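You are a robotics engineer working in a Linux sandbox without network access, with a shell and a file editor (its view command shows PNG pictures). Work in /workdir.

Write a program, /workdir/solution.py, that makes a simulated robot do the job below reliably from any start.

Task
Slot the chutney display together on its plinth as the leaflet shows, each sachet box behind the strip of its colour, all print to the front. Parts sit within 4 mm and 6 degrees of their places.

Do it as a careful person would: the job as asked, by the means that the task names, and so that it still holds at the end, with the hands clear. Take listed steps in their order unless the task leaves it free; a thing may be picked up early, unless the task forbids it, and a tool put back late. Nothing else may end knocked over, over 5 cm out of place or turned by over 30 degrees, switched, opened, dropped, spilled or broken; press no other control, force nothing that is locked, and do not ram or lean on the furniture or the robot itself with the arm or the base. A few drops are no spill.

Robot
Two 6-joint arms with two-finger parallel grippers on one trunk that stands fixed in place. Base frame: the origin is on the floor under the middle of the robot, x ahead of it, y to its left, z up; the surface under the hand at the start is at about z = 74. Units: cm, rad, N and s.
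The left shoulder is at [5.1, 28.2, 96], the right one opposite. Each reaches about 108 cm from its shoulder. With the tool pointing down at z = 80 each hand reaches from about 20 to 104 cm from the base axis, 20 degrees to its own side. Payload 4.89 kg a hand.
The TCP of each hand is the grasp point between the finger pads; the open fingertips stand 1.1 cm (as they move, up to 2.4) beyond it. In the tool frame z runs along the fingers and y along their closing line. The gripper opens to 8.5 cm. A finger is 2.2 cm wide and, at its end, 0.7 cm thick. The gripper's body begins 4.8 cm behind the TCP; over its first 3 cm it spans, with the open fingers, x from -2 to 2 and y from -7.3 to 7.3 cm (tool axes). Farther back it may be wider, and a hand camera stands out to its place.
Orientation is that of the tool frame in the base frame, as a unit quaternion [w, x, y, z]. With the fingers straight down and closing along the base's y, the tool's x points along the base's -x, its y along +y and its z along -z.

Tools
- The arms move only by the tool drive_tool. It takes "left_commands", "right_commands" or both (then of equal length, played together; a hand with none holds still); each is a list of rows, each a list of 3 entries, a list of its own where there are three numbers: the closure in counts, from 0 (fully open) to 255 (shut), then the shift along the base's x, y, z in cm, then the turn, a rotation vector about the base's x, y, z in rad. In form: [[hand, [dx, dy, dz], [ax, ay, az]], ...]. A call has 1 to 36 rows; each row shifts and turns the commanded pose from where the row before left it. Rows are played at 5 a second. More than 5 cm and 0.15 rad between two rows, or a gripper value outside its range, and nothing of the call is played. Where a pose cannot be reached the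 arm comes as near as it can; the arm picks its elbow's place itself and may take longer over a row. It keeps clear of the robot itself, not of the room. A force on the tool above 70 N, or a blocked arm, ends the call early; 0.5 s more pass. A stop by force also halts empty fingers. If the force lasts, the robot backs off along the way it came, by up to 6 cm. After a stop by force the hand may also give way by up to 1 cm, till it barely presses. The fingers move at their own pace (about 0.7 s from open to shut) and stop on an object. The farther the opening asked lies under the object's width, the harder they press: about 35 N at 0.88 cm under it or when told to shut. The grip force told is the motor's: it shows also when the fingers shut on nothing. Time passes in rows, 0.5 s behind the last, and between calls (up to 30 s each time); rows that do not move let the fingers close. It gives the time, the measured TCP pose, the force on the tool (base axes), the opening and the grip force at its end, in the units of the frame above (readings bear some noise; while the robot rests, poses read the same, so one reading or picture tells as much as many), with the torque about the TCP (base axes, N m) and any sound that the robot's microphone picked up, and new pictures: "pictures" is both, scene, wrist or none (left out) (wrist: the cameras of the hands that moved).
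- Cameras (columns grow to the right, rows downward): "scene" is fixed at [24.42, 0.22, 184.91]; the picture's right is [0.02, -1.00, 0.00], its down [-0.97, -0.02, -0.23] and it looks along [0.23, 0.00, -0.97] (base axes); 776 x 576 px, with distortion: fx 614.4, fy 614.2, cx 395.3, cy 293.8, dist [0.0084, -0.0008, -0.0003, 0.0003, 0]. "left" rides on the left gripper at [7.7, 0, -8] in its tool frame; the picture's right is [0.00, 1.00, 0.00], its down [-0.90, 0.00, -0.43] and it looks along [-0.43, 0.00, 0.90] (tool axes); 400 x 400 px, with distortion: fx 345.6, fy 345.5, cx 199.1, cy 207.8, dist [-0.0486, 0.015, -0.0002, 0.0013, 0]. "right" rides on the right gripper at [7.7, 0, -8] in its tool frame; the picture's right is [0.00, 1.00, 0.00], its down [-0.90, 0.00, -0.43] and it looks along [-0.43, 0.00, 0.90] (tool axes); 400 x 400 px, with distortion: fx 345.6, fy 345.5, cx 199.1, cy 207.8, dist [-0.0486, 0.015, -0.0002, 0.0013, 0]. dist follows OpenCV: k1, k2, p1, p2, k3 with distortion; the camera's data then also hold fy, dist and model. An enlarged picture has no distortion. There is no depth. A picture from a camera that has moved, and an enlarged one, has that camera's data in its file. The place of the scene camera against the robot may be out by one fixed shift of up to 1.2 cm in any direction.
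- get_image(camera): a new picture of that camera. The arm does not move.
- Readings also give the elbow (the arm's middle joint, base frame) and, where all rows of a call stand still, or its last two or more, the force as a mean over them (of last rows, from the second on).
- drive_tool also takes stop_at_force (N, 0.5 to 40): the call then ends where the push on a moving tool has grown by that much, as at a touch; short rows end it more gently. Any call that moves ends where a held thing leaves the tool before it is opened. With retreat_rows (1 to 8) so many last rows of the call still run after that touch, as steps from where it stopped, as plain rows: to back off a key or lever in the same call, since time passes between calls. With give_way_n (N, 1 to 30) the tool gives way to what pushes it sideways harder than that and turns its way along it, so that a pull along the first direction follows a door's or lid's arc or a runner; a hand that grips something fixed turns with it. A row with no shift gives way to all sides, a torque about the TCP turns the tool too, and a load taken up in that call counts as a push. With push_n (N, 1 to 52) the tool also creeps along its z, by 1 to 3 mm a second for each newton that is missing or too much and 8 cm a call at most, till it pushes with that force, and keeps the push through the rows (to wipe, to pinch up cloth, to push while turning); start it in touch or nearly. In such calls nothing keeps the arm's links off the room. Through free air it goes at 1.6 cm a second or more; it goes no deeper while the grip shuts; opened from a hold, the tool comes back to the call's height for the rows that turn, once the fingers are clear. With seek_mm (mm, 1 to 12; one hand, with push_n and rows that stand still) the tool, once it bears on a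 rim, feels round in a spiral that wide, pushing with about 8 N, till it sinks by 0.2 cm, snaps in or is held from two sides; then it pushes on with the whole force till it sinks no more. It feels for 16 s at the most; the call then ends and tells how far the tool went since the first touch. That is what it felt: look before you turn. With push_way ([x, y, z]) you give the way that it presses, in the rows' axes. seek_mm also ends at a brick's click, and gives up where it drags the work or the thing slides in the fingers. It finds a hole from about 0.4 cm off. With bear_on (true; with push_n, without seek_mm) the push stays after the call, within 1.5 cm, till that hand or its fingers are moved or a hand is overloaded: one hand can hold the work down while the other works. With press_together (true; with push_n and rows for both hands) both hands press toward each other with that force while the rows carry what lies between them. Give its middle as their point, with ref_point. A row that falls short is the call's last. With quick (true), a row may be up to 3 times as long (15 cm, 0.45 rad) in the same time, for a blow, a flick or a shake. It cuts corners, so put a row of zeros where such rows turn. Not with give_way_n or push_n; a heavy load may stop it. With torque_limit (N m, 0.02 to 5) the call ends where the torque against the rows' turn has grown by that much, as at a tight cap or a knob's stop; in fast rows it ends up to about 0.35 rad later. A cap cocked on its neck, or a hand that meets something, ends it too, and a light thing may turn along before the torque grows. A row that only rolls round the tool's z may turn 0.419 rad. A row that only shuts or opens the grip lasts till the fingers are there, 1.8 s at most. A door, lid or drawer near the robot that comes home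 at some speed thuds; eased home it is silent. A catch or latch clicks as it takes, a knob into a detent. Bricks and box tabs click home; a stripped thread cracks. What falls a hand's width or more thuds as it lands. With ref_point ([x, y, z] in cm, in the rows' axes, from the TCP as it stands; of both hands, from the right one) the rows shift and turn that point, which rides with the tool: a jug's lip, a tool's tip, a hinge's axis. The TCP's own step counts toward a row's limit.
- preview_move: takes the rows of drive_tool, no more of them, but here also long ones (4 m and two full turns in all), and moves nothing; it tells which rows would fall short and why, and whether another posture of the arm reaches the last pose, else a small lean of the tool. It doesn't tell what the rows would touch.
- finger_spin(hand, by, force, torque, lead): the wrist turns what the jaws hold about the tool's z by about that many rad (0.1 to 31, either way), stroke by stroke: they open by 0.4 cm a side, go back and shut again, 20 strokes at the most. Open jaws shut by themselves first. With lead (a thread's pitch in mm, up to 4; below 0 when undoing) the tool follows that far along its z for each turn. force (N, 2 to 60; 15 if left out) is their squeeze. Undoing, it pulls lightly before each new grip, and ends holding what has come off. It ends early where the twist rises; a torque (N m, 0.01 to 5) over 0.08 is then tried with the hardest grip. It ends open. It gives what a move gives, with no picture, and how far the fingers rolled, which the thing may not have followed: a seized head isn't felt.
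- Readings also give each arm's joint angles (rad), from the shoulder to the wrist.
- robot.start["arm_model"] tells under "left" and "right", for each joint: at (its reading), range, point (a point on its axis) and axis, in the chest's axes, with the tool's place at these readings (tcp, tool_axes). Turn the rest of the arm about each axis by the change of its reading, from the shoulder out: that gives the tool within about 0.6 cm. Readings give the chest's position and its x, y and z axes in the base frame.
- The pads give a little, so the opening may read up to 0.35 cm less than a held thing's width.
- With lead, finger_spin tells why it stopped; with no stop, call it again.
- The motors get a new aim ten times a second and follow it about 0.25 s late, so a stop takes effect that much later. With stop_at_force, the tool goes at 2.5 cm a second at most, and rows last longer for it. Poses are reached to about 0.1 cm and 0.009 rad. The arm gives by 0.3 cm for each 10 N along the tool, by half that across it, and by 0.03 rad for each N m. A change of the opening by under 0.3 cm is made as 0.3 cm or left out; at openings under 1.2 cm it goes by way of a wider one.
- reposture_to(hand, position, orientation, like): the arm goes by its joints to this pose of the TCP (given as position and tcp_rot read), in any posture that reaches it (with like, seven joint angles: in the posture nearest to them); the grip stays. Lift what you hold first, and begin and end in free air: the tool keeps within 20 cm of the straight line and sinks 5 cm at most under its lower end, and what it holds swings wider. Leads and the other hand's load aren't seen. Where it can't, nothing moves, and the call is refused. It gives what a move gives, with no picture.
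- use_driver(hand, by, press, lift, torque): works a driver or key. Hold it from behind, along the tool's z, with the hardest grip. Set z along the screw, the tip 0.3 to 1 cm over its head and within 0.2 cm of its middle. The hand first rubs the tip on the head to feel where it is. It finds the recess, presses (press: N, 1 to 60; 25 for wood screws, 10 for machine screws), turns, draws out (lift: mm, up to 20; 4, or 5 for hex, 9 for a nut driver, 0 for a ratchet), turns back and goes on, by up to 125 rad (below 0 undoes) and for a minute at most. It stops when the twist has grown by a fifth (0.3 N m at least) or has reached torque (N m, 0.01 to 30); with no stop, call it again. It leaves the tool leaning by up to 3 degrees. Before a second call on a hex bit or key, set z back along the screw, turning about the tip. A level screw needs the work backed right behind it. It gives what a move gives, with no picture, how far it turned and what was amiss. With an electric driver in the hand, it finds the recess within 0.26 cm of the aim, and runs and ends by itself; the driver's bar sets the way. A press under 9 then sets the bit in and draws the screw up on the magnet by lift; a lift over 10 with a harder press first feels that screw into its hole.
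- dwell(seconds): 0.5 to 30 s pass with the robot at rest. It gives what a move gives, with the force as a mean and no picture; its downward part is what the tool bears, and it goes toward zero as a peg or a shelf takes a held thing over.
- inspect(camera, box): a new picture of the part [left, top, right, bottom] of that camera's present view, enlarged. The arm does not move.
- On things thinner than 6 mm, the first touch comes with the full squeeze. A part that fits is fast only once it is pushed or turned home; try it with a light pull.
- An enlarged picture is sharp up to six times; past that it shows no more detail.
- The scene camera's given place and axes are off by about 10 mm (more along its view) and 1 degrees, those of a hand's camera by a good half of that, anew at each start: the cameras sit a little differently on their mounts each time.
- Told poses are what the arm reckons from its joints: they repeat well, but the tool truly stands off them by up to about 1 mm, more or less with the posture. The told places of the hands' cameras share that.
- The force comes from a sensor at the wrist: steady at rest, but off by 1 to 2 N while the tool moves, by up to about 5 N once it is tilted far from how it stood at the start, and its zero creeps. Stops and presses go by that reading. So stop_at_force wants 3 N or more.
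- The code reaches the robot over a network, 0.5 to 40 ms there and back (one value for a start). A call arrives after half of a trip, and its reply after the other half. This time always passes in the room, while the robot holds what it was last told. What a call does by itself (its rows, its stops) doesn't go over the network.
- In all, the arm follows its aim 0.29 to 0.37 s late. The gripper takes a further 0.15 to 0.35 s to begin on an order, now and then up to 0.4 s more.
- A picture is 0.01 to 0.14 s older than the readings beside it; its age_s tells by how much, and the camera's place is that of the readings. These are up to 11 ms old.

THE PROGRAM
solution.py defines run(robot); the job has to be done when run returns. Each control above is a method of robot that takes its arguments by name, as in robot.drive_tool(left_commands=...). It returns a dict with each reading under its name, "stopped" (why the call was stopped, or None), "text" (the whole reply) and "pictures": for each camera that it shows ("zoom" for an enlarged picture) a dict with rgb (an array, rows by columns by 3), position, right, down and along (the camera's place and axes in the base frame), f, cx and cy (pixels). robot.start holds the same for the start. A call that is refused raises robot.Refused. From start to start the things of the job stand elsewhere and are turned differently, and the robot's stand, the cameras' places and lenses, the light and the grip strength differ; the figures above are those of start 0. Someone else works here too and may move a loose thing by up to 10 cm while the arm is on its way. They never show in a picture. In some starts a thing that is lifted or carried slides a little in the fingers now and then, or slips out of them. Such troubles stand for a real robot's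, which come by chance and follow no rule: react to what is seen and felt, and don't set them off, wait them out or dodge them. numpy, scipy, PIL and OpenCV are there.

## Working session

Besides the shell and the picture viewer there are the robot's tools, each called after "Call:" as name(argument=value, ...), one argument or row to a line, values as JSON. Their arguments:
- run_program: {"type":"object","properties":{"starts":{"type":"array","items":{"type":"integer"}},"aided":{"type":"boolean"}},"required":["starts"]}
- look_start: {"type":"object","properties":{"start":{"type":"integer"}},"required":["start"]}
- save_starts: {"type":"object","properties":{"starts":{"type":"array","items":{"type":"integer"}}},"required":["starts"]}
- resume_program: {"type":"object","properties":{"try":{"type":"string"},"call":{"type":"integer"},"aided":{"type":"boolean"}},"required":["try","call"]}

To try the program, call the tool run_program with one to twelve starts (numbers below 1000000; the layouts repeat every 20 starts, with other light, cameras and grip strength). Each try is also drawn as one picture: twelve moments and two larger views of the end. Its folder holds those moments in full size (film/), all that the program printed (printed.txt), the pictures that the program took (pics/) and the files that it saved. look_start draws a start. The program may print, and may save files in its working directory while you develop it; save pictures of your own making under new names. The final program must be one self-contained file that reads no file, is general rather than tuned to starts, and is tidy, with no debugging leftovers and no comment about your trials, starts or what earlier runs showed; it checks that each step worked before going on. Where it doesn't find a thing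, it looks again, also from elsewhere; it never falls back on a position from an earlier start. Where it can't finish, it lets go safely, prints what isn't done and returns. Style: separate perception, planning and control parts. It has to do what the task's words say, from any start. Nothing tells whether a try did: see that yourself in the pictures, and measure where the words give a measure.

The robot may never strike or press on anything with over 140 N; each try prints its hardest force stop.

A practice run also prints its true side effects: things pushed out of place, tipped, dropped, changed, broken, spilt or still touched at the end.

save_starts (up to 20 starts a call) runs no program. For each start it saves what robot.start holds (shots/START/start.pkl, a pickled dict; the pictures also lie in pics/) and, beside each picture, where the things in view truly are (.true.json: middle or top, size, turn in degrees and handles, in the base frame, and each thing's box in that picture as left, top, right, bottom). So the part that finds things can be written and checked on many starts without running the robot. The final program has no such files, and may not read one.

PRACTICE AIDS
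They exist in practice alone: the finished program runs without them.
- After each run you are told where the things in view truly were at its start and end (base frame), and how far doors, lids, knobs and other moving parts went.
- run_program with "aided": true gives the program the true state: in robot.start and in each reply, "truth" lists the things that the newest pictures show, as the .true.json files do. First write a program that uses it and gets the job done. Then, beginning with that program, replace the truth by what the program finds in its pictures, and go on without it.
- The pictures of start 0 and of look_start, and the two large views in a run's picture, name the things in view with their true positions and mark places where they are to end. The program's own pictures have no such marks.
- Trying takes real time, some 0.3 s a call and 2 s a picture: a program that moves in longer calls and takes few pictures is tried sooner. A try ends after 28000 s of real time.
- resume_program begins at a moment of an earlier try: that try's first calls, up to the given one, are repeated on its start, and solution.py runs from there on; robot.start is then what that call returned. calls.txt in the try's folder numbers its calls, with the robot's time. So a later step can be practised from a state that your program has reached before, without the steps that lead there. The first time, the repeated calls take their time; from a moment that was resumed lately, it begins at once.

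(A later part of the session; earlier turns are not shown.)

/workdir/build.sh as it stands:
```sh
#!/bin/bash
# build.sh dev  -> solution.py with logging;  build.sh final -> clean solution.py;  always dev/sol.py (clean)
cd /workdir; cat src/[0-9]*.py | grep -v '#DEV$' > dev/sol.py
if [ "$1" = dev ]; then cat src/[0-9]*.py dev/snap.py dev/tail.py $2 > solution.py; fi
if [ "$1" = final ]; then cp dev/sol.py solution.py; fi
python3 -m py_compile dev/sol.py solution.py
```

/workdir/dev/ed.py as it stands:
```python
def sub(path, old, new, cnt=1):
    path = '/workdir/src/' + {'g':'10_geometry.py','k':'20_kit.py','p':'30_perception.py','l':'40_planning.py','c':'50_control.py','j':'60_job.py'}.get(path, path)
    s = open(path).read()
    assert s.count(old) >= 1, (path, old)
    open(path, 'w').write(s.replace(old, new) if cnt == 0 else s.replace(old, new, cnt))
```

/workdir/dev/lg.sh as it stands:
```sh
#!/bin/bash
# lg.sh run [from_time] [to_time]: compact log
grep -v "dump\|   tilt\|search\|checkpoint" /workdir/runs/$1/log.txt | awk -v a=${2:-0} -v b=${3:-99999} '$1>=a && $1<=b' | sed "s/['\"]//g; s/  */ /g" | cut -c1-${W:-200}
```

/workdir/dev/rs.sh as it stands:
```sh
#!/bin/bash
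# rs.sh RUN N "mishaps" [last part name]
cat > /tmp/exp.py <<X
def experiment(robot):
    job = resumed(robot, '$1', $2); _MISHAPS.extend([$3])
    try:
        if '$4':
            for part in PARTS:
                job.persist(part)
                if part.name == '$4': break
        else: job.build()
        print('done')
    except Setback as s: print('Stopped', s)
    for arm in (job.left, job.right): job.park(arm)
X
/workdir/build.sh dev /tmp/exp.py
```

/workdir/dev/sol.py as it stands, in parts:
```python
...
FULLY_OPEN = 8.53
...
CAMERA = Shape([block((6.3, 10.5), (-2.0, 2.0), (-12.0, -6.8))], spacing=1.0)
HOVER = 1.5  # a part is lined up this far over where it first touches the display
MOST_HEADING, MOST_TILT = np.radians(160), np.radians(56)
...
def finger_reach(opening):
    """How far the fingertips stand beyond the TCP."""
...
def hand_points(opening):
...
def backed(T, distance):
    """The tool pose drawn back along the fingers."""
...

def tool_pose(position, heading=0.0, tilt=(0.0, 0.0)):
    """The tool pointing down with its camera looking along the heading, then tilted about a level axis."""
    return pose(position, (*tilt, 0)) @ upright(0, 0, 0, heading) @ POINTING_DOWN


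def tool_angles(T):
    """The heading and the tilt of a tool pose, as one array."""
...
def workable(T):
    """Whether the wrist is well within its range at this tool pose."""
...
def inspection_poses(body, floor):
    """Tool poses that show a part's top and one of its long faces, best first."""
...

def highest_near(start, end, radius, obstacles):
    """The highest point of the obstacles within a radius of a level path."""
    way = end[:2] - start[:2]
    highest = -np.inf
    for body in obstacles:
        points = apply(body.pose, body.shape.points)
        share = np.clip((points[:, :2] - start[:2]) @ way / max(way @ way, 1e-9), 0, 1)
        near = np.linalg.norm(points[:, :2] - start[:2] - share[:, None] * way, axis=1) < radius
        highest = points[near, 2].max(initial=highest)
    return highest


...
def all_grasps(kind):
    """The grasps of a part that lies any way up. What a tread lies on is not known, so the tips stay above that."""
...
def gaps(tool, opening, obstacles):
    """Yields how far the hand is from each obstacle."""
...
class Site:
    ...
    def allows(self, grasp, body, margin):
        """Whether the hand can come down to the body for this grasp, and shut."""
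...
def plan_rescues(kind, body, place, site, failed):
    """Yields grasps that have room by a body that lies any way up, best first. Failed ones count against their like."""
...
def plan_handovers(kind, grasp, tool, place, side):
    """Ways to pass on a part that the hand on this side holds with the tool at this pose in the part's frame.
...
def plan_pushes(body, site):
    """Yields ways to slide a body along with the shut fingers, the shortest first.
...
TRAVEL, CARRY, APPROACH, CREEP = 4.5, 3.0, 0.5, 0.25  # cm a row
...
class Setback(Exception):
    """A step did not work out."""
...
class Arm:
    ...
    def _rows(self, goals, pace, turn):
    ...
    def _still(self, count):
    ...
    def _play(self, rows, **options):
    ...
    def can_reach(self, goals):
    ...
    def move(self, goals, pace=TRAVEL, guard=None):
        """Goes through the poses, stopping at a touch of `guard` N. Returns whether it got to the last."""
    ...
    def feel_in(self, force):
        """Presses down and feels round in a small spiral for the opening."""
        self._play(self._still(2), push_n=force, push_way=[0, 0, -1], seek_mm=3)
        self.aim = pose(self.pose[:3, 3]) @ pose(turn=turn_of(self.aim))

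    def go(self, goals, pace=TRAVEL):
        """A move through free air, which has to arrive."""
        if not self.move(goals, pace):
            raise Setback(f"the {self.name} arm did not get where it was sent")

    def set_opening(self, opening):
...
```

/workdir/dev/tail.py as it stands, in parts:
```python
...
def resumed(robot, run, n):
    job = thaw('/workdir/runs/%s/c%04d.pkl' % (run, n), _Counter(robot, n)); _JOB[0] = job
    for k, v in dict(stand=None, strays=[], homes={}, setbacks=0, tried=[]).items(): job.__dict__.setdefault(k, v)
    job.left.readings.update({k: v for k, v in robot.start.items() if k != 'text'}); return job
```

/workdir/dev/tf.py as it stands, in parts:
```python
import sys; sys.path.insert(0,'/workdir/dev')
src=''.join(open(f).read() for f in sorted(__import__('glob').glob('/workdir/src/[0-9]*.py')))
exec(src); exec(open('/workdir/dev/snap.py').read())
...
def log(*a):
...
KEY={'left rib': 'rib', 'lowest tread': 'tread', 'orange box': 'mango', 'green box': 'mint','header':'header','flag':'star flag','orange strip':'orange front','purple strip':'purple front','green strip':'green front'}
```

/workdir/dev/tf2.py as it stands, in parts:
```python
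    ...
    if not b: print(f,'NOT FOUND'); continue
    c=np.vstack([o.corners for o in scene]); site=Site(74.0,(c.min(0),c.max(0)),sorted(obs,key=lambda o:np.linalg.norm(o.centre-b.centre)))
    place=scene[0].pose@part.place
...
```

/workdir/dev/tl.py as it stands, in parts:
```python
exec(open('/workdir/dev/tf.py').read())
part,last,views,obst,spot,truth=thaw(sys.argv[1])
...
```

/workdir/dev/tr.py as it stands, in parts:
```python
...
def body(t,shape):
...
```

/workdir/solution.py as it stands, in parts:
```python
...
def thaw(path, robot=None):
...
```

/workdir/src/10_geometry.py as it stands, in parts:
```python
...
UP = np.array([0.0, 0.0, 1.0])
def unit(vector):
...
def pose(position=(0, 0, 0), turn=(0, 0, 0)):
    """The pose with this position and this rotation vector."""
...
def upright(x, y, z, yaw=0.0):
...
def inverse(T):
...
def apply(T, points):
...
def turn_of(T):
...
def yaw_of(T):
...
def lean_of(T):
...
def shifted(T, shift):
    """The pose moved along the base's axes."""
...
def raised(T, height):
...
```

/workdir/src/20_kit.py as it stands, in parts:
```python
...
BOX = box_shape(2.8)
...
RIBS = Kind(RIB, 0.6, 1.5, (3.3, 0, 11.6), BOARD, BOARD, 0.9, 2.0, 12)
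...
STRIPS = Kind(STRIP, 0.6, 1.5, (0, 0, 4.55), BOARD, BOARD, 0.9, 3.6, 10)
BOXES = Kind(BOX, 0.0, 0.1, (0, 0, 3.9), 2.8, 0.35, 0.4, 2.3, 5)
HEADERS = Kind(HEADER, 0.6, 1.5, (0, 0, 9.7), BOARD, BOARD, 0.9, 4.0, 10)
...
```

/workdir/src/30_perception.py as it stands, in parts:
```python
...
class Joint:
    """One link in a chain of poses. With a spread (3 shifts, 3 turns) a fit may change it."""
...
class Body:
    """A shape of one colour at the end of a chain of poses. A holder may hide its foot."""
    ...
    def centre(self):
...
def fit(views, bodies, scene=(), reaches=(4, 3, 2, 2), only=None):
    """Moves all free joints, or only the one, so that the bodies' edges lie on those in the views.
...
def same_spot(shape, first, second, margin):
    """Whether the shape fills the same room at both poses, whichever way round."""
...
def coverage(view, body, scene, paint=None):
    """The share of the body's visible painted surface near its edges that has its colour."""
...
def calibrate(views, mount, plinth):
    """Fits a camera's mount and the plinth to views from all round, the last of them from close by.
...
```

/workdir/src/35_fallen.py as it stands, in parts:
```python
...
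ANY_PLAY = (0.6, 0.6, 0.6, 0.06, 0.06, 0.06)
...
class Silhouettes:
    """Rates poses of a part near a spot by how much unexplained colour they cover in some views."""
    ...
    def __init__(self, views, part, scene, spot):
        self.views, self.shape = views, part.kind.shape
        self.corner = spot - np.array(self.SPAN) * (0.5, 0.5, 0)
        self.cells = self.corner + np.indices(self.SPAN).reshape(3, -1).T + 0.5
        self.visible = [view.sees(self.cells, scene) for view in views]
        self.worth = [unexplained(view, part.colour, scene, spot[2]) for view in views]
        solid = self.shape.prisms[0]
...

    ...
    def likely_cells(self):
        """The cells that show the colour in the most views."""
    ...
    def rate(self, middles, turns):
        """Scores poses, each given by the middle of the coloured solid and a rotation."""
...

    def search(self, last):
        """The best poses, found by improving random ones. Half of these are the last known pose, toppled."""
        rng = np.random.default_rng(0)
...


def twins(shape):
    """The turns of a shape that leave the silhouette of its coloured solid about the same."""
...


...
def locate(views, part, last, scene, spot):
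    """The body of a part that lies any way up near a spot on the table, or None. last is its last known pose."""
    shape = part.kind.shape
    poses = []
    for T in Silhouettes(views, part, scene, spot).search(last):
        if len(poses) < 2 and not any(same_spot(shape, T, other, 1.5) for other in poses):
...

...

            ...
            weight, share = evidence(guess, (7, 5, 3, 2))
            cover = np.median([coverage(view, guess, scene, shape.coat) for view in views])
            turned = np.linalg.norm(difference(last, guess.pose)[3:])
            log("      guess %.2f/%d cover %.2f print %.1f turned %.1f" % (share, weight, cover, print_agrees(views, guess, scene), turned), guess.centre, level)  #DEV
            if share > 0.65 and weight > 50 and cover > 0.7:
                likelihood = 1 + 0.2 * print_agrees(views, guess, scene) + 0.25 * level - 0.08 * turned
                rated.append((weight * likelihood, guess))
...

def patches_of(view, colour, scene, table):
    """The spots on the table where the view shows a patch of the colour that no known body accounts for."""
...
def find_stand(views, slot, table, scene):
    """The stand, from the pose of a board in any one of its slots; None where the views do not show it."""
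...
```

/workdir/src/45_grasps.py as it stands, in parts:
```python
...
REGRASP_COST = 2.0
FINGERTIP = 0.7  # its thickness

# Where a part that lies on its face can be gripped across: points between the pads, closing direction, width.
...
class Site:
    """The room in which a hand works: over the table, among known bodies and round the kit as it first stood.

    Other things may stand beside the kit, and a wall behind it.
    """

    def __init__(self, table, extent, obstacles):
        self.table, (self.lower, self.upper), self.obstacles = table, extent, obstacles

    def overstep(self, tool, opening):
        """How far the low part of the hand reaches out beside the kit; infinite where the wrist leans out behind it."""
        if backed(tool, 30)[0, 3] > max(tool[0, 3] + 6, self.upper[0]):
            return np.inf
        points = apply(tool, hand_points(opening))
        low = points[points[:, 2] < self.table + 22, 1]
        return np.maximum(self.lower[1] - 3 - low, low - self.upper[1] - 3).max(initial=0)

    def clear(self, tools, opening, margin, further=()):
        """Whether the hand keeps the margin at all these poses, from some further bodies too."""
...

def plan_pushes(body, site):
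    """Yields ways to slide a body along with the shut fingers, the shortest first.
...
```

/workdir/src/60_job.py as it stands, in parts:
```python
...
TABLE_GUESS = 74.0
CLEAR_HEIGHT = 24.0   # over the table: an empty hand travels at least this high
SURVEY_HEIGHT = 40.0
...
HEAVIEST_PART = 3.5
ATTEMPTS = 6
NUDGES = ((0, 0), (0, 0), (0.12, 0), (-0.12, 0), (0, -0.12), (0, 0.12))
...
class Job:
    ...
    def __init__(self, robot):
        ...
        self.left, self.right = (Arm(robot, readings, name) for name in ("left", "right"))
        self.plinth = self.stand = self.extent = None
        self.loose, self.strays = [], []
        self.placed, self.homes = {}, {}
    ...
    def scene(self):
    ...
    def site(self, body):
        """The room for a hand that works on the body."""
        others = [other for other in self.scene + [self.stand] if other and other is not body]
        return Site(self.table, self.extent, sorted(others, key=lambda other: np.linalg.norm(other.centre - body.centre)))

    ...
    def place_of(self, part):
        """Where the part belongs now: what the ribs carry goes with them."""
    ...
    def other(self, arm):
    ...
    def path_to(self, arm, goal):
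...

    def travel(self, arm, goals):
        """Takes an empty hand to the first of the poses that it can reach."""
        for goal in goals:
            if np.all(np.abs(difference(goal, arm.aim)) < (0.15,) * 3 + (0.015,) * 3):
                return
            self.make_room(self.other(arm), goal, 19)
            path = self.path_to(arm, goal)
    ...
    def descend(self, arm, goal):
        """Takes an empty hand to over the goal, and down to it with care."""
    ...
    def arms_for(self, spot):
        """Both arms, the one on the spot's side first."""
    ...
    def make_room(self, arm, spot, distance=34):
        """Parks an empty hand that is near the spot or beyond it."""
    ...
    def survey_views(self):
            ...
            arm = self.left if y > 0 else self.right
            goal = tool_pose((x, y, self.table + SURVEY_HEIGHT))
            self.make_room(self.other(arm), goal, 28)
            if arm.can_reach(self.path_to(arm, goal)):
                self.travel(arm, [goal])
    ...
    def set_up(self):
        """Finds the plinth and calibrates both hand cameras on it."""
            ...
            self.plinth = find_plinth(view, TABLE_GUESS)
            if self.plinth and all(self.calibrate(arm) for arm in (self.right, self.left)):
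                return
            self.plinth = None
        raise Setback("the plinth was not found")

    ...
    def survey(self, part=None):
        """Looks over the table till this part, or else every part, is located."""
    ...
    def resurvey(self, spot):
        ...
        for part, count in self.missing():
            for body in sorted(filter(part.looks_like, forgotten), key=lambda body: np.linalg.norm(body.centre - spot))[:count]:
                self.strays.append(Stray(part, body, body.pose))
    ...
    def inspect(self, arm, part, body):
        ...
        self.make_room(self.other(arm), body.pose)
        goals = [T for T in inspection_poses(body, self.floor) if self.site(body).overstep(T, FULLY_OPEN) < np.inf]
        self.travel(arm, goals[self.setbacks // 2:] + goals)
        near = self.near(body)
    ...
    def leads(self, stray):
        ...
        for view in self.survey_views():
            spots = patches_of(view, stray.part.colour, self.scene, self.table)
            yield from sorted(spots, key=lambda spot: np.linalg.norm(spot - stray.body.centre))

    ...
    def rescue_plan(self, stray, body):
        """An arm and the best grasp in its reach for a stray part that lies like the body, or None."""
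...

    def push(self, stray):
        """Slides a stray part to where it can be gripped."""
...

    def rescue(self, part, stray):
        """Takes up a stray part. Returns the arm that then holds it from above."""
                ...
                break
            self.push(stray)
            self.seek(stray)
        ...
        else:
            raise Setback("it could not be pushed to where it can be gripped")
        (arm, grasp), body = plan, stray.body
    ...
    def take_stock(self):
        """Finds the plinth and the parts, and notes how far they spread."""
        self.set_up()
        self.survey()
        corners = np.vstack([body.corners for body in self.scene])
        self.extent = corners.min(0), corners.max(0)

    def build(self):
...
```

```bash
cd /workdir && cat > /tmp/e4.py <<'E'
import sys; sys.path.insert(0,'/workdir/dev')
from ed import sub
F='35_fallen.py'
sub(F,'''    def search(self, last):''','''    def score(self, T):
        return self.rate(apply(T, [self.middle]), Rotation.from_matrix([T[:3, :3]]))[0]

    def search(self, last):''')
sub(F,'''    shape = part.kind.shape
    poses = []
    for T in Silhouettes(views, part, scene, spot).search(last):''','''    shape, silhouettes = part.kind.shape, Silhouettes(views, part, scene, spot)
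    poses = []
    for T in silhouettes.search(last):''')
sub(F,'''            cover = np.median([coverage(view, guess, scene, shape.coat) for view in views])
''','''            cover = silhouettes.score(guess.pose) / max(silhouettes.score(poses[0]), 0.002)
''')
sub(F,'''            if share > 0.65 and weight > 50 and cover > 0.7:
                likelihood = 1 + 0.2''','''            if share > 0.65 and weight > 50 and cover > 0.6:
                likelihood = min(cover, 1) + 0.2''')
sub('45_grasps.py','''    def __init__(self, table, extent, obstacles):
        self.table, (self.lower, self.upper), self.obstacles = table, extent, obstacles

    def overstep(self, tool, opening):
        """How far the low part of the hand reaches out beside the kit; infinite where the wrist leans out behind it."""
        if backed(tool, 30)[0, 3] > max(tool[0, 3] + 6, self.upper[0]):
            return np.inf
''','''    def __init__(self, table, extent, obstacles):
        self.table, (self.lower, self.upper), self.obstacles = table, extent, obstacles

    def overstep(self, tool, opening):
        """How far the low part of the hand reaches out beside the kit; infinite where it is too far behind it."""
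        if reach_ahead(tool, opening) > self.upper[0] + ROOM_BEHIND:
            return np.inf
''')
sub('l','''def tool_pose(position''','''def reach_ahead(tool, opening):
    """The greatest x that the hand or the wrist behind it comes to."""
    return max(apply(tool, hand_points(opening))[:, 0].max(), backed(tool, 30)[0, 3] + WRIST_RADIUS)


def tool_pose(position''')
sub('l','''HOVER = 1.5 ''','''WRIST_RADIUS = 6.5
ROOM_BEHIND = 10.0  # how far behind the kit an arm may come
HOVER = 1.5 ''')
sub('j','''        self.plinth = self.stand = self.extent = None
''','''        self.plinth = self.stand = None
        self.extent = np.array([[30.0, -30.0, TABLE_GUESS], [60.0, 30.0, TABLE_GUESS]])  # of the kit: lower and upper corner
''')
sub('j','''    def travel(self, arm, goals):
        """Takes an empty hand to the first of the poses that it can reach."""
        for goal in goals:
''','''    def travel(self, arm, goals):
        """Takes an empty hand to the first of the poses that it can reach and that has room behind it."""
        for goal in goals:
            if reach_ahead(goal, FULLY_OPEN) > self.extent[1, 0] + ROOM_BEHIND:
                continue
''')
sub('j','''            goal = tool_pose((x, y, self.table + SURVEY_HEIGHT))
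            self.make_room(self.other(arm), goal, 28)
''','''            goal = tool_pose((min(x, self.extent[1, 0]), y, self.table + SURVEY_HEIGHT))
            self.make_room(self.other(arm), goal, 28)
''')
sub('j','''        goals = [T for T in inspection_poses(body, self.floor) if self.site(body).overstep(T, FULLY_OPEN) < np.inf]
''','''        goals = inspection_poses(body, self.floor)
''')
sub('j','''            spots = patches_of(view, stray.part.colour, self.scene, self.table)
''','''            spots = [spot for spot in patches_of(view, stray.part.colour, self.scene, self.table)
                     if spot[0] < self.extent[1, 0] + ROOM_BEHIND]
''')
sub('j','''        self.set_up()
        self.survey()
        corners = np.vstack([body.corners for body in self.scene])
        self.extent = corners.min(0), corners.max(0)
''','''        self.set_up()
        self.survey()
        self.extent = spread_of(self.scene)
''')
E
python3 /tmp/e4.py; python3 dev/tl.py runs/031_start2/m059.pkl -v | head -24
```

```text
   silhouettes [70.18 70.05 69.92 69.87 69.56 69.1 ]
      guess 0.94/400 cover -0.46 print 1.0 turned 3.1 [ 69.62 -29.38  75.42] False
      guess 0.94/398 cover -0.48 print 1.0 turned 3.1 [ 69.62 -29.39  75.31] True
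      guess 0.94/400 cover -0.28 print -1.0 turned 1.6 [ 69.62 -29.38  75.42] False
      guess 0.94/398 cover -0.31 print -1.0 turned 1.6 [ 69.62 -29.39  75.31] True
      guess 0.95/404 cover 0.86 print 1.0 turned 1.6 [ 69.62 -29.38  75.41] False
      guess 0.95/404 cover 0.83 print 1.0 turned 1.6 [ 69.63 -29.39  75.32] True
      guess 0.95/404 cover -0.28 print -1.0 turned 3.1 [ 69.62 -29.38  75.41] False
      guess 0.95/404 cover -0.30 print -1.0 turned 3.1 [ 69.63 -29.39  75.32] True
time 1.9 (array([ 69.63, -29.39,  75.32]), array([[-0.01,  0.  ,  1.  ],
       [-1.  ,  0.  , -0.01],
       [-0.  , -1.  ,  0.  ]]))
```

```bash
cd /workdir && cat > /tmp/e5.py <<'E'
import sys; sys.path.insert(0,'/workdir/dev')
from ed import sub
G='45_grasps.py'
sub(G,'''    """The room in which a hand works: over the table, among known bodies and round the kit as it first stood.

    Other things may stand beside the kit, and a wall behind it.
    """

    def __init__(self, table, extent, obstacles):
        self.table, (self.lower, self.upper), self.obstacles = table, extent, obstacles

    def overstep(self, tool, opening):
        """How far the low part of the hand reaches out beside the kit; infinite where it is too far behind it."""
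        if reach_ahead(tool, opening) > self.upper[0] + ROOM_BEHIND:
            return np.inf
''','''    """The room in which a hand works: over the table and among known bodies.

    Other things may stand beyond its sides (the least and the greatest y), and a wall beyond its back.
    """

    def __init__(self, table, sides, back, obstacles):
        self.table, self.sides, self.back, self.obstacles = table, sides, back, obstacles

    def overstep(self, tool, opening):
        """How far the low part of the hand reaches out at the sides; infinite where the arm passes the back."""
        if reach_ahead(tool, opening) > self.back:
            return np.inf
''')
sub(G,'''np.maximum(self.lower[1] - 3 - low, low - self.upper[1] - 3).max(initial=0)''','''np.maximum(self.sides[0] - low, low - self.sides[1]).max(initial=0)''')
sub('l','''ROOM_BEHIND = 10.0  # how far behind the kit an arm may come
''','')
sub('j','''        self.plinth = self.stand = None
        self.extent = np.array([[30.0, -30.0, TABLE_GUESS], [60.0, 30.0, TABLE_GUESS]])  # of the kit: lower and upper corner
''','''        self.plinth = self.stand = self.sides = None
        self.back = FIRST_BACK
''')
sub('j','''CLEAR_HEIGHT = 24.0 ''','''FIRST_BACK = 70.0     # the greatest x to which an arm may come till the kit has been seen
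BEHIND_PLINTH, BEHIND_KIT = 27.0, 10.0  # and from then on
CLEAR_HEIGHT = 24.0 ''')
sub('j','''Site(self.table, self.extent, sorted(others, key=lambda other: np.linalg.norm(other.centre - body.centre)))''',
'''Site(self.table, self.sides, self.back, nearest_first(others, body.centre))''')
sub('j','''> self.extent[1, 0] + ROOM_BEHIND:''','''> self.back:''')
sub('j','''min(x, self.extent[1, 0])''','''min(x, self.back - 10)''')
sub('j','''            spots = [spot for spot in patches_of(view, stray.part.colour, self.scene, self.table)
                     if spot[0] < self.extent[1, 0] + ROOM_BEHIND]
''','''            spots = [spot for spot in patches_of(view, stray.part.colour, self.scene, self.table) if spot[0] < self.back]
''')
sub('j','''        self.extent = spread_of(self.scene)
''','''        x, y, _ = np.vstack([body.corners for body in self.scene]).T
        self.sides, self.back = (y.min() - 3, y.max() + 3), max(self.back, x.max() + BEHIND_KIT)
''')
sub('j','''            if self.plinth and all(self.calibrate(arm) for arm in (self.right, self.left)):
                return
            self.plinth = None
''','''            if self.plinth:
                self.back = self.plinth.centre[0] + BEHIND_PLINTH
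                if all(self.calibrate(arm) for arm in (self.right, self.left)):
                    return
            self.plinth, self.back = None, FIRST_BACK
''')
sub('j','''            for body in sorted(filter(part.looks_like, forgotten), key=lambda body: np.linalg.norm(body.centre - spot))[:count]:''',
'''            for body in nearest_first(filter(part.looks_like, forgotten), spot)[:count]:''')
sub('l','''def highest_near(''','''def nearest_first(bodies, spot):
    return sorted(bodies, key=lambda body: np.linalg.norm(body.centre - spot))


def highest_near(''')
s=open('/workdir/dev/tail.py').read()
s=s.replace("    job.left.readings.update({k: v for k, v in robot.start","    if 'back' not in job.__dict__: job.sides = (job.extent[0][1] - 3, job.extent[1][1] + 3); job.back = max(job.plinth.centre[0] + 27, job.extent[1][0] + 10)\n    job.left.readings.update({k: v for k, v in robot.start")
open('/workdir/dev/tail.py','w').write(s)
s=open('/workdir/dev/tf2.py').read()
s=s.replace("site=Site(74.0,(c.min(0),c.max(0)),","site=Site(74.0,(c[:,1].min()-3,c[:,1].max()+3),max(scene[0].centre[0]+27,c[:,0].max()+10),")
open('/workdir/dev/tf2.py','w').write(s)
E
python3 /tmp/e5.py; python3 dev/tf2.py '' | cut -c1-170; dev/rs.sh 031_start2 473 "" "purple box"
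```

```text
534 0.1s; 408 0.0s; 1030 0.1s; 392 0.0s; 958 0.2s; 38 0.0s; 
0/f_flag                lean 90 0.1s  tips [ 0.  -0.2 11. ] w 0.8 o 2.2   ang [160.  -0.   0.] over 0.0
/workdir/runs/027_start0/f_green_box.pkl NOT FOUND
0/f_header             [-0.03 -0.08] lean 90 0.6s push [ 0.86 -4.72] tips [9.1 0.  6.5] w 0.5 o 3.1  scoop ang [10. 44.  8.] over 0.0
0/f_lowest_tread        lean 0 0.1s  tips [-2.2  0.   0. ] w 4.6 o 5.9 final  ang [88. -0.  0.] over 0.0
0/f_orange_strip       [-0.04 -0.07] lean 4 0.1s  tips [0.  0.  4.5] w 0.5 o 2.7 final  ang [100.  -4.   0.] over 0.0
16/f_left_rib          [-0.12 -0.08] lean 16 1.5s  tips [8.9 0.  5.6] w 0.5 o 1.6   ang [89. 44. 18.] over 0.0
17/f_flag               lean 3 0.0s  tips [ 0.  -0.2 15.8] w 1.1 o 3.3 final  ang [93.  0. -3.] over 1.0
17/f_header            [0.1  0.01] lean 58 0.1s  tips [-0.   0.  11.6] w 0.5 o 2.0 final scoop ang [-90.   0. -38.] over 0.0
17/f_lowest_tread       lean 0 0.0s  tips [-2.2  0.   0. ] w 4.6 o 5.9 final  ang [-92.   0.   0.] over 0.0
17/f_orange_box         lean 0 0.1s  tips [2.2 0.  3.9] w 2.8 o 3.9 final  ang [87. -0. -0.] over 0.0
17/f_purple_strip      [0.08 0.02] lean 58 1.4s push [ 0.03 -4.8 ] tips [9.2 0.2 2.9] w 6.0 o 7.4   ang [-90.   1. -15.] over 0.0
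/workdir/runs/027_start18/f_flag.pkl NOT FOUND
18/f_green_box          lean 0 0.1s  tips [0.  0.  3.9] w 2.8 o 3.9 final  ang [101.   0.  -0.] over 0.0
18/f_header            [0.08 0.01] lean 5 0.1s  tips [0.  0.  9.7] w 0.5 o 2.7 final  ang [83. -1. -5.] over 0.0
18/f_lowest_tread       lean 0 0.0s  tips [-2.2  0.   0. ] w 4.6 o 5.9 final  ang [-92.   0.   0.] over 0.0
18/f_purple_strip      [0.04 0.01] lean 0 0.1s  tips [0.  0.  4.5] w 0.5 o 2.7 final  ang [83.  0. -0.] over 0.0
19/f_green_box          lean 0 0.1s  tips [0.  0.  3.9] w 2.8 o 3.9 final  ang [95.  0. -0.] over 0.0
19/f_header            [0.08 0.02] lean 91 1.7s  None
19/f_lowest_tread       lean 0 0.0s  tips [-2.2  0.   0. ] w 4.6 o 5.9 final  ang [-88.  -0.   0.] over 0.0
19/f_purple_strip      [0.07 0.01] lean 0 0.1s  tips [0.  0.  4.5] w 0.5 o 2.7 final  ang [88.  0. -0.] over 0.0
3/f_left_rib           [-0.08 -0.07] lean 0 0.1s  tips [ 3.3  0.  11.6] w 0.5 o 2.7 final  ang [-89.   0.  -0.] over 0.0
7/f_left_rib           [-0.57  0.03] lean 18 1.0s  tips [8.9 0.  5.6] w 0.5 o 1.6   ang [79. 46. 11.] over 0.0
9/f_left_rib           [-0.04  0.01] lean 0 0.1s  tips [ 3.3  0.  11.6] w 0.5 o 2.7 final  ang [-81.   0.  -0.] over 0.0
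```

Call:
resume_program(
  try="031_start2",
  call=473,
  aided=true,
)

```text
start 2: the program ran to its end; ended at 894 s after 101 calls; force stops 0; side effects: none; picture: runs/032_start2/film.png
truly, at the start (base frame, cm): display plinth middle [60.4, -5.7, 75.2], turned -96.0 degrees; stepped rib middle [69.8, 29.0, 84.0], turned -85.0 degrees; stepped rib middle [74.7, 29.5, 84.0], turned -85.0 degrees; stepped rib middle [79.7, 29.9, 84.0], turned -85.0 degrees; display tread middle [41.3, -34.5, 75.6], turned -94.0 degrees; orange front strip middle [54.8, 27.5, 77.6], turned -85.0 degrees; mango sachet box middle [66.1, -29.8, 76.8], turned -85.0 degrees; display tread middle [49.6, -35.1, 75.6], turned -94.0 degrees; green front strip middle [59.8, 28.0, 77.6], turned -85.0 degrees; mint sachet box middle [41.2, -10.4, 76.8], turned 79.0 degrees; display tread middle [57.9, -35.7, 75.6], turned -94.0 degrees; purple front strip middle [49.8, 27.1, 77.6], turned -85.0 degrees; date sachet box middle [72.5, -32.0, 76.8], turned -90.0 degrees; red header board middle [64.8, 28.5, 81.1], turned -85.0 degrees; star flag middle [65.6, -42.7, 85.2], turned -115.0 degrees; tread rest middle [49.6, -35.1, 74.7], turned -94.0 degrees
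truly, at the end (base frame, cm): display plinth middle [60.4, -5.7, 75.2], turned -96.0 degrees; stepped rib middle [61.2, 1.7, 83.9], turned -6.0 degrees; stepped rib middle [60.4, -5.7, 83.9], turned -6.0 degrees; stepped rib middle [59.6, -13.2, 83.9], turned -6.0 degrees; display tread middle [54.2, -5.1, 80.6], turned -96.0 degrees; orange front strip middle [51.5, -4.8, 79.8], turned -96.0 degrees; mango sachet box middle [69.6, -29.3, 75.4], turned -91.0 degrees; display tread middle [60.1, -5.8, 85.1], turned 84.0 degrees; green front strip middle [57.4, -5.5, 84.3], turned -96.0 degrees; mint sachet box middle [41.2, -10.4, 76.8], turned 79.0 degrees; display tread middle [66.1, -6.3, 89.6], turned 84.0 degrees; purple front strip middle [63.4, -6.0, 88.8], turned -96.0 degrees; date sachet box middle [74.0, -32.1, 76.8], turned -91.0 degrees; red header board middle [69.8, 29.1, 81.1], turned -84.0 degrees; star flag middle [65.6, -42.7, 85.2], turned -115.0 degrees; coriander sauce bottle middle [51.2, -59.2, 84.2], turned -55.0 degrees
770 SETBACK orange box it lies where it cannot be gripped
795 SETBACK orange box it lies where it cannot be gripped
820 SETBACK orange box it lies where it cannot be gripped
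844 SETBACK orange box it lies where it cannot be gripped
868 SETBACK orange box it lies where it cannot be gripped
892 SETBACK orange box it lies where it cannot be gripped
Stopped the orange box failed, as it lies where it cannot be gripped
```

```bash
cd /workdir && W=170 dev/lg.sh 032_start2 0 771 | grep -v "guess" | head; cat > /tmp/t.py <<'E'
exec(open('/workdir/dev/tf.py').read())
V=True
for f in ('027_start0/f_green_box','027_start18/f_flag'):
    part,last,views,scene,truth=thaw('/workdir/runs/%s.pkl'%f)
    spot=np.r_[apply(last,part.kind.shape.centre)[:2],74.0]
    out=[]; log=lambda *a: out.append(' '.join(map(str,a)))
    locate(views,part,last,scene,spot); print(f); print('\n'.join(out[:7]))
    print([(t['centre'],t['tilt']) for t in truth if KEY[part.name] in t['name']][-1])
E
python3 /tmp/t.py; grep checkpoint runs/032_start2/log.txt | head -3
```

```text
 760 silhouettes [70.64 69.72 69.48 69.41 68.46 68.44]
 760 LOCATED orange box orange [ 69.64 -29.39 75.32] yaw -90.6 tilt 89.8 ERR rel [-0.02 0.01 -0.02] yaw 0.4 tilt 90 plinth [ 0.02 -0.11 -0.06]
 770 SETBACK orange box it lies where it cannot be gripped
 770 at [(left, array([ 42.04, 45.93, 113.91]), 8.53), (right, array([ 42.06, -45.97, 113.9 ]), 8.48)]
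027_start0/f_green_box
   silhouettes [103.06 102.4  101.67 101.29  97.23  96.26]
      guess 0.52/16 cover 0.68 print 1.0 turned 1.5 [39.87  1.15 78.53] False
      guess 0.56/54 cover 0.64 print 1.0 turned 1.6 [39.77  1.13 78.25] True
      guess 0.52/16 cover 0.01 print -1.0 turned 3.1 [39.87  1.15 78.53] False
      guess 0.56/54 cover 0.00 print -1.0 turned 3.1 [39.77  1.13 78.25] True
      guess 0.50/-1 cover -0.81 print 1.0 turned 3.1 [39.87  1.15 78.55] False
      guess 0.51/12 cover -0.81 print 1.0 turned 3.1 [39.79  1.14 78.22] True
([38.3, 1.3, 76.8], 0)
027_start18/f_flag
   silhouettes [15.84 15.68 14.87 14.86 14.06 12.96]
      guess 0.83/212 cover 0.52 print 0.0 turned 0.0 [ 75.12 -35.78  85.05] False
      guess 0.58/50 cover 0.38 print 0.0 turned 0.0 [ 75.1  -35.79  84.82] True
      guess 0.83/212 cover 0.52 print 0.0 turned 0.0 [ 75.12 -35.78  85.05] False
      guess 0.58/49 cover 0.47 print 0.0 turned 0.1 [ 75.13 -35.79  84.7 ] True
      guess 0.54/18 cover 0.82 print 0.0 turned 2.6 [ 74.42 -32.18  98.66] False
      guess 0.24/-115 cover -1.51 print 0.0 turned 3.1 [ 74.4  -32.07  98.58] True
([75.1, -35.8, 85.2], 2)
  745    checkpoint 473 orange box
  770    checkpoint 491 setback
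  770    checkpoint 491 orange box
```

```bash
cd /workdir && cat > /tmp/t.py <<'E'
exec(open('/workdir/dev/tf.py').read())
for f in sorted(glob.glob('/workdir/runs/027*/f_*box.pkl')):
    part,last,views,scene,truth=thaw(f)
    spot=np.r_[apply(last,part.kind.shape.centre)[:2],74.0]
    S=Silhouettes(views,part,scene,spot); t=[t for t in truth if KEY[part.name] in t['name']][-1]
    b=Body(BOX,part.colour,Joint(upright(*t['centre'][:2],74,yaw_of(last)),ANY_PLAY)); fit(views,[b],scene,(8,5,3,2))
    P=S.search(last); print(f[-28:],'true %.1f'%(1000*S.score(b.pose)),['%.1f/%.0f/%.1f'%(1000*S.score(T),np.degrees(lean_of(T)),apply(T,BOX.centre)[2]) for T in P])
E
python3 /tmp/t.py
```

```text
s/027_start0/f_green_box.pkl true 88.4 ['103.1/110/78.0', '102.4/111/78.0', '101.7/108/78.1', '101.3/108/78.3', '97.2/99/78.4', '96.3/98/78.5']
027_start17/f_orange_box.pkl true 58.1 ['63.1/4/76.7', '62.8/6/76.6', '62.7/4/76.8', '62.2/5/76.6', '61.9/5/76.4', '59.2/96/78.3']
/027_start18/f_green_box.pkl true 76.0 ['83.6/1/77.2', '83.4/2/77.1', '82.4/3/76.9', '79.5/8/76.7', '78.8/102/77.9', '77.9/101/78.1']
/027_start19/f_green_box.pkl true 77.8 ['85.1/110/77.7', '84.9/1/77.1', '84.1/108/77.6', '83.6/4/77.1', '83.2/108/77.6', '81.6/116/77.5']
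```

```bash
cd /workdir && cat > /tmp/e6.py <<'E'
import sys; sys.path.insert(0,'/workdir/dev')
from ed import sub
F='35_fallen.py'
s=open('/workdir/src/'+F).read()
a=s.index('    def search(self, last):'); b=s.index('def twins(shape):')
s=s[:a]+'''    def improve(self, turns, sway):
        """The best poses that come of these rotations, put at likely cells and changed at random.

        sway tells how freely they turn about their three axes.
        """
        brood = 30
        middles = self.rng.choice(self.likely_cells(), len(turns))
        scores = self.rate(middles, turns)
        for keep, step in zip([40] * 4 + [16] * 6 + [6] * 12, np.geomspace(2.0, 0.1, 22)):
            parents = np.repeat(np.argsort(-scores)[:keep], brood)
            noise = self.rng.normal(0, step, (len(parents), 6)) * (self.rng.random((len(parents), 6)) < 0.5)
            noise[::brood] = 0
            middles = middles[parents] + noise[:, :3]
            turns = turns[parents] * Rotation.from_rotvec(noise[:, 3:] * sway)
            scores = self.rate(middles, turns)
            best = scores.reshape(keep, brood).argmax(1) + brood * np.arange(keep)
            middles, turns, scores = middles[best], turns[best], scores[best]
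        log("   silhouettes", 1000 * np.sort(scores)[::-1])  #DEV
        return [pose(middles[k], turns[k].as_rotvec()) @ pose(-self.middle) for k in np.argsort(-scores)]

    def search(self, last):
        """Up to three likely poses: one that is tipped no more than the last known one, and two that lie any way."""
        count = 2000
        alike = (Rotation.from_rotvec(self.rng.normal(0, (0.03, 0.03, 0.2), (count, 3)))
                 * Rotation.from_matrix(last[:3, :3]))
        toppled = alike * Rotation.from_rotvec(self.rng.uniform(-2, 2, (count, 1)) * (1, 0, 0))
        tumbled = Rotation.from_quat(self.rng.normal(size=(count, 4)))
        poses = self.improve(alike, 0.02)[:1]
        for T in self.improve(Rotation.concatenate([toppled, tumbled]), (0.2, 0.1, 0.1)):
            if len(poses) < 3 and not any(same_spot(self.shape, T, other, 1.5) for other in poses):
                poses.append(T)
        return poses


'''+s[b:]
open('/workdir/src/'+F,'w').write(s)
sub(F,'''        self.views, self.shape = views, part.kind.shape
''','''        self.views, self.shape = views, part.kind.shape
        self.rng = np.random.default_rng(0)
''')
sub(F,'''    poses = []
    for T in silhouettes.search(last):
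        if len(poses) < 2 and not any(same_spot(shape, T, other, 1.5) for other in poses):
            poses.append(T)
''','''    poses = silhouettes.search(last)
    fullest = max(0.002, *map(silhouettes.score, poses))
''')
sub(F,'''/ max(silhouettes.score(poses[0]), 0.002)''','''/ fullest''')
sub(F,'''cover > 0.6:
                likelihood = min(cover, 1) + 0.2''','''cover > 0.3:
                likelihood = 0.5 + 0.5 * cover + 0.2''')
E
python3 /tmp/e6.py; cat > dev/tf5.py <<'E'
exec(open('/workdir/dev/tf.py').read())
files=sorted(glob.glob('/workdir/runs/027*/f_*.pkl'))
for d in sorted(glob.glob('/workdir/runs/03*')):
    L=open(d+'/log.txt').read()
    for f in sorted(glob.glob(d+'/m*.pkl')):
        x=thaw(f)
        if len(x)==6 and isinstance(x[0],Part): files.append(f)
for f in files:
    x=thaw(f)
    if len(x)==5:
        part,last,views,scene,truth=x; spot=np.r_[apply(last,part.kind.shape.centre)[:2],74.0]
        if part.kind in (RIBS,STRIPS,HEADERS): scene=scene+[s for s in [find_stand(views,upright(*last[:2,3],74,yaw_of(last)),74.0,scene)] if s]
    else: part,last,views,scene,spot,truth=x; truth=[t for k in truth for t in truth[k]]
    t0=time.time(); b=locate(views,part,last,scene,spot); dt=time.time()-t0
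    if b is None: print(f[14:],part.name,'NOT FOUND'); continue
    t=min(truth,key=lambda t:np.linalg.norm(np.array(t['centre'])-b.centre))
    e=np.linalg.norm(np.array(t['centre'])-b.centre); de=abs(np.degrees(lean_of(b.pose))-t['tilt'])
    if e>0.35 or de>3 or V: print(f[14:],part.name,t['name'],'err %.2f tilt %.0f/%s %.1fs'%(e,np.degrees(lean_of(b.pose)),t['tilt'],dt))
print(len(files))
E
time python3 dev/tf5.py
```

```text
027_start0/f_flag.pkl flag display tread err 4.86 tilt 90/0 2.7s
48
real	2m25.008s
user	3m17.094s
sys	0m4.461s
```

```bash
cd /workdir && cat > /tmp/t.py <<'E'
exec(open('/workdir/dev/tf.py').read())
job=thaw('/workdir/runs/032_start2/c0491.pkl'); st=job.strays[0]; b=st.body; site=job.site(b); place=job.place_of(st.part)
print([(o.colour,o.centre) for o in site.obstacles[:4]], job.sides, job.back)
for g in all_grasps(BOXES):
    tool=b.pose@g.way[0]
    if workable(tool) and g.width>5:
        print(g.tips,np.degrees(tool_angles(tool)),'allow',site.allows(g,b,0.08),'hand',[len(plan_handovers(BOXES,g,g.grip,place,s)) for s in (1,-1)], '%.2f'%min(gaps(tool,g.opening,site.obstacles)))
for s,e,m in plan_pushes(b,site): print('push',(e-s)[:3,3], next(plan_rescues(BOXES,m,place,site,[]),None) is not None)
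E
python3 /tmp/t.py | awk 'NR==1 || NR%3==0 || /push/' | cut -c1-200
```

```text
[('purple', array([ 73.41, -32.08,  76.8 ])), ('yellow', array([ 65.78, -42.78,  85.17])), ('gold', array([ 59.69, -13.24,  83.84])), ('maroon', array([60.42, -5.81, 75.14]))] (np.float64(-49.31199475
[-5.    0.25  2.8 ] [-90.57   0.    -0.23] allow False hand [8, 10] 0.00
[-5.    0.25  2.8 ] [89.43  0.   -0.23] allow False hand [10, 8] 0.00
[-2.2   0.25  2.8 ] [-90.57   0.    -0.23] allow False hand [0, 0] 0.00
[-2.2   0.25  2.8 ] [89.43  0.   -0.23] allow False hand [0, 0] 0.00
[2.2  0.25 2.8 ] [-90.57   0.    -0.23] allow False hand [0, 0] 0.00
[2.2  0.25 2.8 ] [89.43  0.   -0.23] allow False hand [0, 0] 0.00
[5.   0.25 2.8 ] [-90.57   0.    -0.23] allow False hand [8, 10] 0.00
[5.   0.25 2.8 ] [89.43  0.   -0.23] allow False hand [10, 8] 0.00
```

```bash
cd /workdir && cat > /tmp/e7.py <<'E'
import sys; sys.path.insert(0,'/workdir/dev')
from ed import sub
F='/workdir/src/45_grasps.py'
s=open(F).read()
a=s.index('def plan_pushes(body, site):')
s=s[:a]+'''def plan_drags(body, site):
    """Yields ways to slide a body along under the shut fingertips, the shortest first.

    Each is the tool's poses at the start and at the end, and the body as it then lies.
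    """
    shape, T = body.shape, body.pose
    length = unit(T[:3, np.abs(T[2, :3]).argmin()] * (1, 1, 0))
    ways = [Rotation.from_rotvec(np.radians(angle) * UP).apply(length) for angle in (0, 180, 90, -90, 45, -45, 135, -135)]
    points = apply(T, shape.points)
    under = np.array([[*body.centre[:2], points[:, 2].min() - 0.6]])
    plumb = body.centre + np.arange(12, -1, -0.05)[:, None] * UP
    tips = plumb[shape.distance(apply(inverse(T), plumb)).argmin()]

    def buried(spots):
        return sum((other.shape.distance(apply(inverse(other.pose), spots)) == 0).sum() for other in site.obstacles)

    for distance, way in itertools.product((3, 4.5, 6.5, 9, 12), ways):
        rubs = [buried(points + step * way + 0.25 * UP) for step in np.arange(0, distance + 0.1, 0.5)]
        if max(rubs) > rubs[0] + 2 or buried(under + (distance + 1.5) * way) < buried(under):
            continue
        for heading in np.radians((0, 90, -90, 45, -45)):
            start = backed(tool_pose(tips, heading), finger_reach(0))
            middle, end = (shifted(start, share * distance * way) for share in (0.5, 1))
            if site.overstep(end, 0) < 1 and site.clear([raised(start, 8), start, middle, end], 0, 0.1):
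                yield start, end, Body(shape, body.colour, Joint(shifted(T, distance * way)))
                break
'''
open(F,'w').write(s)
F='/workdir/src/60_job.py'
s=open(F).read()
a=s.index('    def push(self, stray):'); b=s.index('    def rescue(self, part, stray):')
s=s[:a]+'''    def drag(self, stray):
        """Slides a stray part to where it can be gripped."""
        for start, end, moved in plan_drags(stray.body, self.site(stray.body)):
            arms = [arm for arm in self.arms_for(moved.centre) if arm.can_reach(self.path_to(arm, start) + [end])]
            log("   drag?", (end - start)[:3, 3], len(arms))  #DEV
            if arms and self.rescue_plan(stray, moved):
                arm = arms[0]
                arm.set_opening(0)
                self.descend(arm, raised(start, 1))
                stray.body, stray.views = moved, []
                arm.move([raised(start, -1)], CREEP, guard=3)
                log("touch", arm.pose[:3, 3] - start[:3, 3], arm.force)  #DEV
                arm.rub((end - start)[:3, 3], DRAG_FORCE)
                log("dragged", arm.pose[:3, 3] - start[:3, 3], arm.force)  #DEV
                arm.move([raised(arm.aim, 6)], APPROACH)
                return
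        raise Setback("it lies where it cannot be gripped")

'''+s[b:]
open(F,'w').write(s)
sub('j','self.push(stray)','self.drag(stray)')
sub('j','could not be pushed to','could not be slid to')
sub('j','ATTEMPTS = 6','DRAG_FORCE = 4.0\nATTEMPTS = 6')
sub('c','''    def go(self, goals''','''    def rub(self, shift, force):
        """Moves the tool sideways while it presses along its fingers."""
        rows, _ = self._rows([shifted(self.aim, shift)], APPROACH, turn=0.12)
        self._play(rows + self._still(2), push_n=force)
        self.aim = shifted(self.aim, (self.pose - self.aim)[:3, 3])

    def go(self, goals''')
sub('c','''self.aim = pose(self.pose[:3, 3]) @ pose(turn=turn_of(self.aim))''','''self.aim = shifted(self.aim, (self.pose - self.aim)[:3, 3])''')
sub('45_grasps.py','''FINGERTIP = 0.7  # its thickness
''','')
s=open('/workdir/dev/tf2.py').read().replace('plan_pushes','plan_drags'); open('/workdir/dev/tf2.py','w').write(s)
E
python3 /tmp/e7.py; sed -i 's/plan_pushes/plan_drags/' /tmp/t.py; python3 /tmp/t.py | grep push | head -8;  python3 dev/tf2.py 'header' | cut -c1-170; python3 dev/tf2.py 'purple' | cut -c1-170;  dev/rs.sh 031_start2 473 "" "purple box"
```

```text
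push [-3.    0.03  0.  ] False
push [-2.14 -2.1   0.  ] False
push [-2.1   2.14  0.  ] True
push [-4.5   0.04  0.  ] True
push [-3.21 -3.15  0.  ] False
push [-3.15  3.21  0.  ] False
push [-6.5   0.06  0.  ] True
push [-4.64 -4.55  0.  ] True
534 0.1s; 408 0.0s; 1030 0.1s; 392 0.0s; 958 0.2s; 38 0.0s; 
0/f_header             [-0.03 -0.08] lean 90 0.6s push [ 0.54 -2.95] tips [9.1 0.  6.5] w 0.5 o 3.1  scoop ang [10. 44.  8.] over 0.0
17/f_header            [0.1  0.01] lean 58 0.2s  tips [-0.   0.  11.6] w 0.5 o 2.0 final scoop ang [-90.   0. -38.] over 0.0
18/f_header            [0.08 0.01] lean 5 0.1s  tips [0.  0.  9.7] w 0.5 o 2.7 final  ang [83. -1. -5.] over 0.0
19/f_header            [0.08 0.02] lean 91 1.0s push [0.09 3.  ] tips [-9.1  0.   8.7] w 0.5 o 3.9  scoop ang [ -2. -35.   2.] over 16.7
534 0.1s; 408 0.0s; 1030 0.2s; 392 0.0s; 958 0.2s; 38 0.0s; 
17/f_purple_strip      [0.08 0.02] lean 58 1.4s push [ 0.02 -3.  ] tips [9.2 0.2 2.9] w 6.0 o 7.4   ang [-90.   1. -15.] over 0.0
18/f_purple_strip      [0.04 0.01] lean 0 0.1s  tips [0.  0.  4.5] w 0.5 o 2.7 final  ang [83.  0. -0.] over 0.0
19/f_purple_strip      [0.07 0.01] lean 0 0.1s  tips [0.  0.  4.5] w 0.5 o 2.7 final  ang [88.  0. -0.] over 0.0
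```

Call:
resume_program(
  try="031_start2",
  call=473,
  aided=true,
)

```text
start 2: the program ran to its end; ended at 1240 s after 443 calls; force stops 0; side effects: none; picture: runs/033_start2/film.png
truly, at the start (base frame, cm): display plinth middle [60.4, -5.7, 75.2], turned -96.0 degrees; stepped rib middle [69.8, 29.0, 84.0], turned -85.0 degrees; stepped rib middle [74.7, 29.5, 84.0], turned -85.0 degrees; stepped rib middle [79.7, 29.9, 84.0], turned -85.0 degrees; display tread middle [41.3, -34.5, 75.6], turned -94.0 degrees; orange front strip middle [54.8, 27.5, 77.6], turned -85.0 degrees; mango sachet box middle [66.1, -29.8, 76.8], turned -85.0 degrees; display tread middle [49.6, -35.1, 75.6], turned -94.0 degrees; green front strip middle [59.8, 28.0, 77.6], turned -85.0 degrees; mint sachet box middle [41.2, -10.4, 76.8], turned 79.0 degrees; display tread middle [57.9, -35.7, 75.6], turned -94.0 degrees; purple front strip middle [49.8, 27.1, 77.6], turned -85.0 degrees; date sachet box middle [72.5, -32.0, 76.8], turned -90.0 degrees; red header board middle [64.8, 28.5, 81.1], turned -85.0 degrees; star flag middle [65.6, -42.7, 85.2], turned -115.0 degrees; tread rest middle [49.6, -35.1, 74.7], turned -94.0 degrees
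truly, at the end (base frame, cm): display plinth middle [60.4, -5.7, 75.2], turned -96.0 degrees; stepped rib middle [61.2, 1.7, 83.9], turned -6.0 degrees; stepped rib middle [60.4, -5.7, 83.9], turned -6.0 degrees; stepped rib middle [59.6, -13.2, 83.9], turned -6.0 degrees; display tread middle [54.2, -5.1, 80.6], turned -96.0 degrees; orange front strip middle [51.5, -4.8, 79.8], turned -96.0 degrees; mango sachet box middle [65.6, -27.8, 75.4], turned -94.0 degrees; display tread middle [60.1, -5.8, 85.1], turned 84.0 degrees; green front strip middle [57.4, -5.5, 84.3], turned -96.0 degrees; mint sachet box middle [41.2, -10.4, 76.8], turned 79.0 degrees; display tread middle [66.1, -6.3, 89.6], turned 84.0 degrees; purple front strip middle [63.4, -6.0, 88.8], turned -96.0 degrees; date sachet box middle [74.0, -32.1, 76.8], turned -91.0 degrees; red header board middle [69.8, 29.1, 81.1], turned -84.0 degrees; star flag middle [65.6, -42.7, 85.2], turned -115.0 degrees; coriander sauce bottle middle [51.2, -59.2, 84.2], turned -55.0 degrees
891 SETBACK orange box the fingers touched something on their way in
939 SETBACK orange box it slipped out of the fingers
1020 SETBACK orange box it was not found
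1093 SETBACK orange box it was not found
1165 SETBACK orange box it was not found
1237 SETBACK orange box it was not found
Stopped the orange box failed, as it was not found
```

```bash
cd /workdir && W=190 dev/lg.sh 033_start2 0 1000 | grep -v "guess\|silh\|   display\|   print" | head -50
```

```text
 760 LOCATED orange box orange [ 69.64 -29.4 75.31] yaw -90.5 tilt 89.8 ERR rel [-0.01 0.01 -0.02] yaw 0.5 tilt 90 plinth [ 0.02 -0.11 -0.06]
 771 drag? [-3. 0.03 0. ] 1
 771 drag? [-2.14 -2.1 0. ] 1
 771 drag? [-2.1 2.14 0. ] 1
 789 right stopped: stopped in row 6 (right hand): the force on the tool changed by as muc [69.63, -29.37, 79.12] [1.5, 1.3, 0.8] 0.0
 789 touch [-0.01 0.03 0.1 ] [1.5 1.3 0.8]
 791 dragged [-2.14 2.16 0.05] [0.2 0.1 5.3]
 814 LOCATED orange box orange [ 67.91 -27.77 75.32] yaw -91.1 tilt 89.8 ERR rel [-0.03 -0.01 -0.02] yaw -0.1 tilt 90 plinth [ 0.02 -0.11 -0.06]
 822 drag? [-0.06 -3. 0. ] 1
 822 drag? [-3. 0.06 0. ] 1
 839 right stopped: stopped in row 5 (right hand): the force on the tool changed by as muc [67.88, -27.84, 79.19] [1.6, 0.6, 0.1] 0.0
 839 touch [-0.03 -0.07 0.17] [1.6 0.6 0.1]
 842 dragged [-2.99 0.03 0.07] [ 3.5 -0.5 4.2]
 864 LOCATED orange box orange [ 65.71 -27.79 75.32] yaw -94.6 tilt 89.8 ERR rel [-0.11 -0.03 -0.02] yaw 0.4 tilt 90 plinth [ 0.02 -0.11 -0.06]
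 887 support 0.91/50 ERR rel [-0.12 0.01 -0.05] yaw 0.4 tilt 90 plinth [ 0.02 -0.11 -0.06]
 887 grasp orange [ 65.74 -27.79 75.28] yaw -94.6 tilt 89.9 opening 7.0 width 5.6 [5. 1.05 2.8 ] False 1 [-94.58 -0.01 -0.07]
 891 right stopped: stopped in row 11 (right hand): the force on the tool changed by as mu [65.44, -32.79, 76.95] [1.6, 0.8, 0.8] 6.99
 891 SETBACK orange box the fingers touched something on their way in
 891 at [(left, array([ 42.01, 45.97, 113.9 ]), 8.53), (right, array([ 65.44, -32.79, 76.95]), 6.99)]
 910 LOCATED orange box orange [ 65.72 -27.79 75.32] yaw -94.6 tilt 89.8 ERR rel [-0.12 -0.01 -0.02] yaw 0.4 tilt 90 plinth [ 0.02 -0.11 -0.06]
 932 support 0.96/55 ERR rel [-0.15 -0.11 -0.05] yaw 0.4 tilt 90 plinth [ 0.02 -0.11 -0.06]
 932 grasp orange [ 65.63 -27.74 75.28] yaw -94.6 tilt 89.9 opening 7.0 width 5.6 [-5. 0.1 2.8] False 1 [85.38 -0.03 -0.07]
 939 gripped 5.59 0.0 [1.8 0.8 0. ]
 939 SETBACK orange box it slipped out of the fingers
 939 at [(left, array([ 42.01, 45.97, 113.9 ]), 8.53), (right, array([ 66.02, -22.7 , 77.19]), 5.59)]
 965 LOCATED orange box None None
 983 LOCATED orange box None None
```

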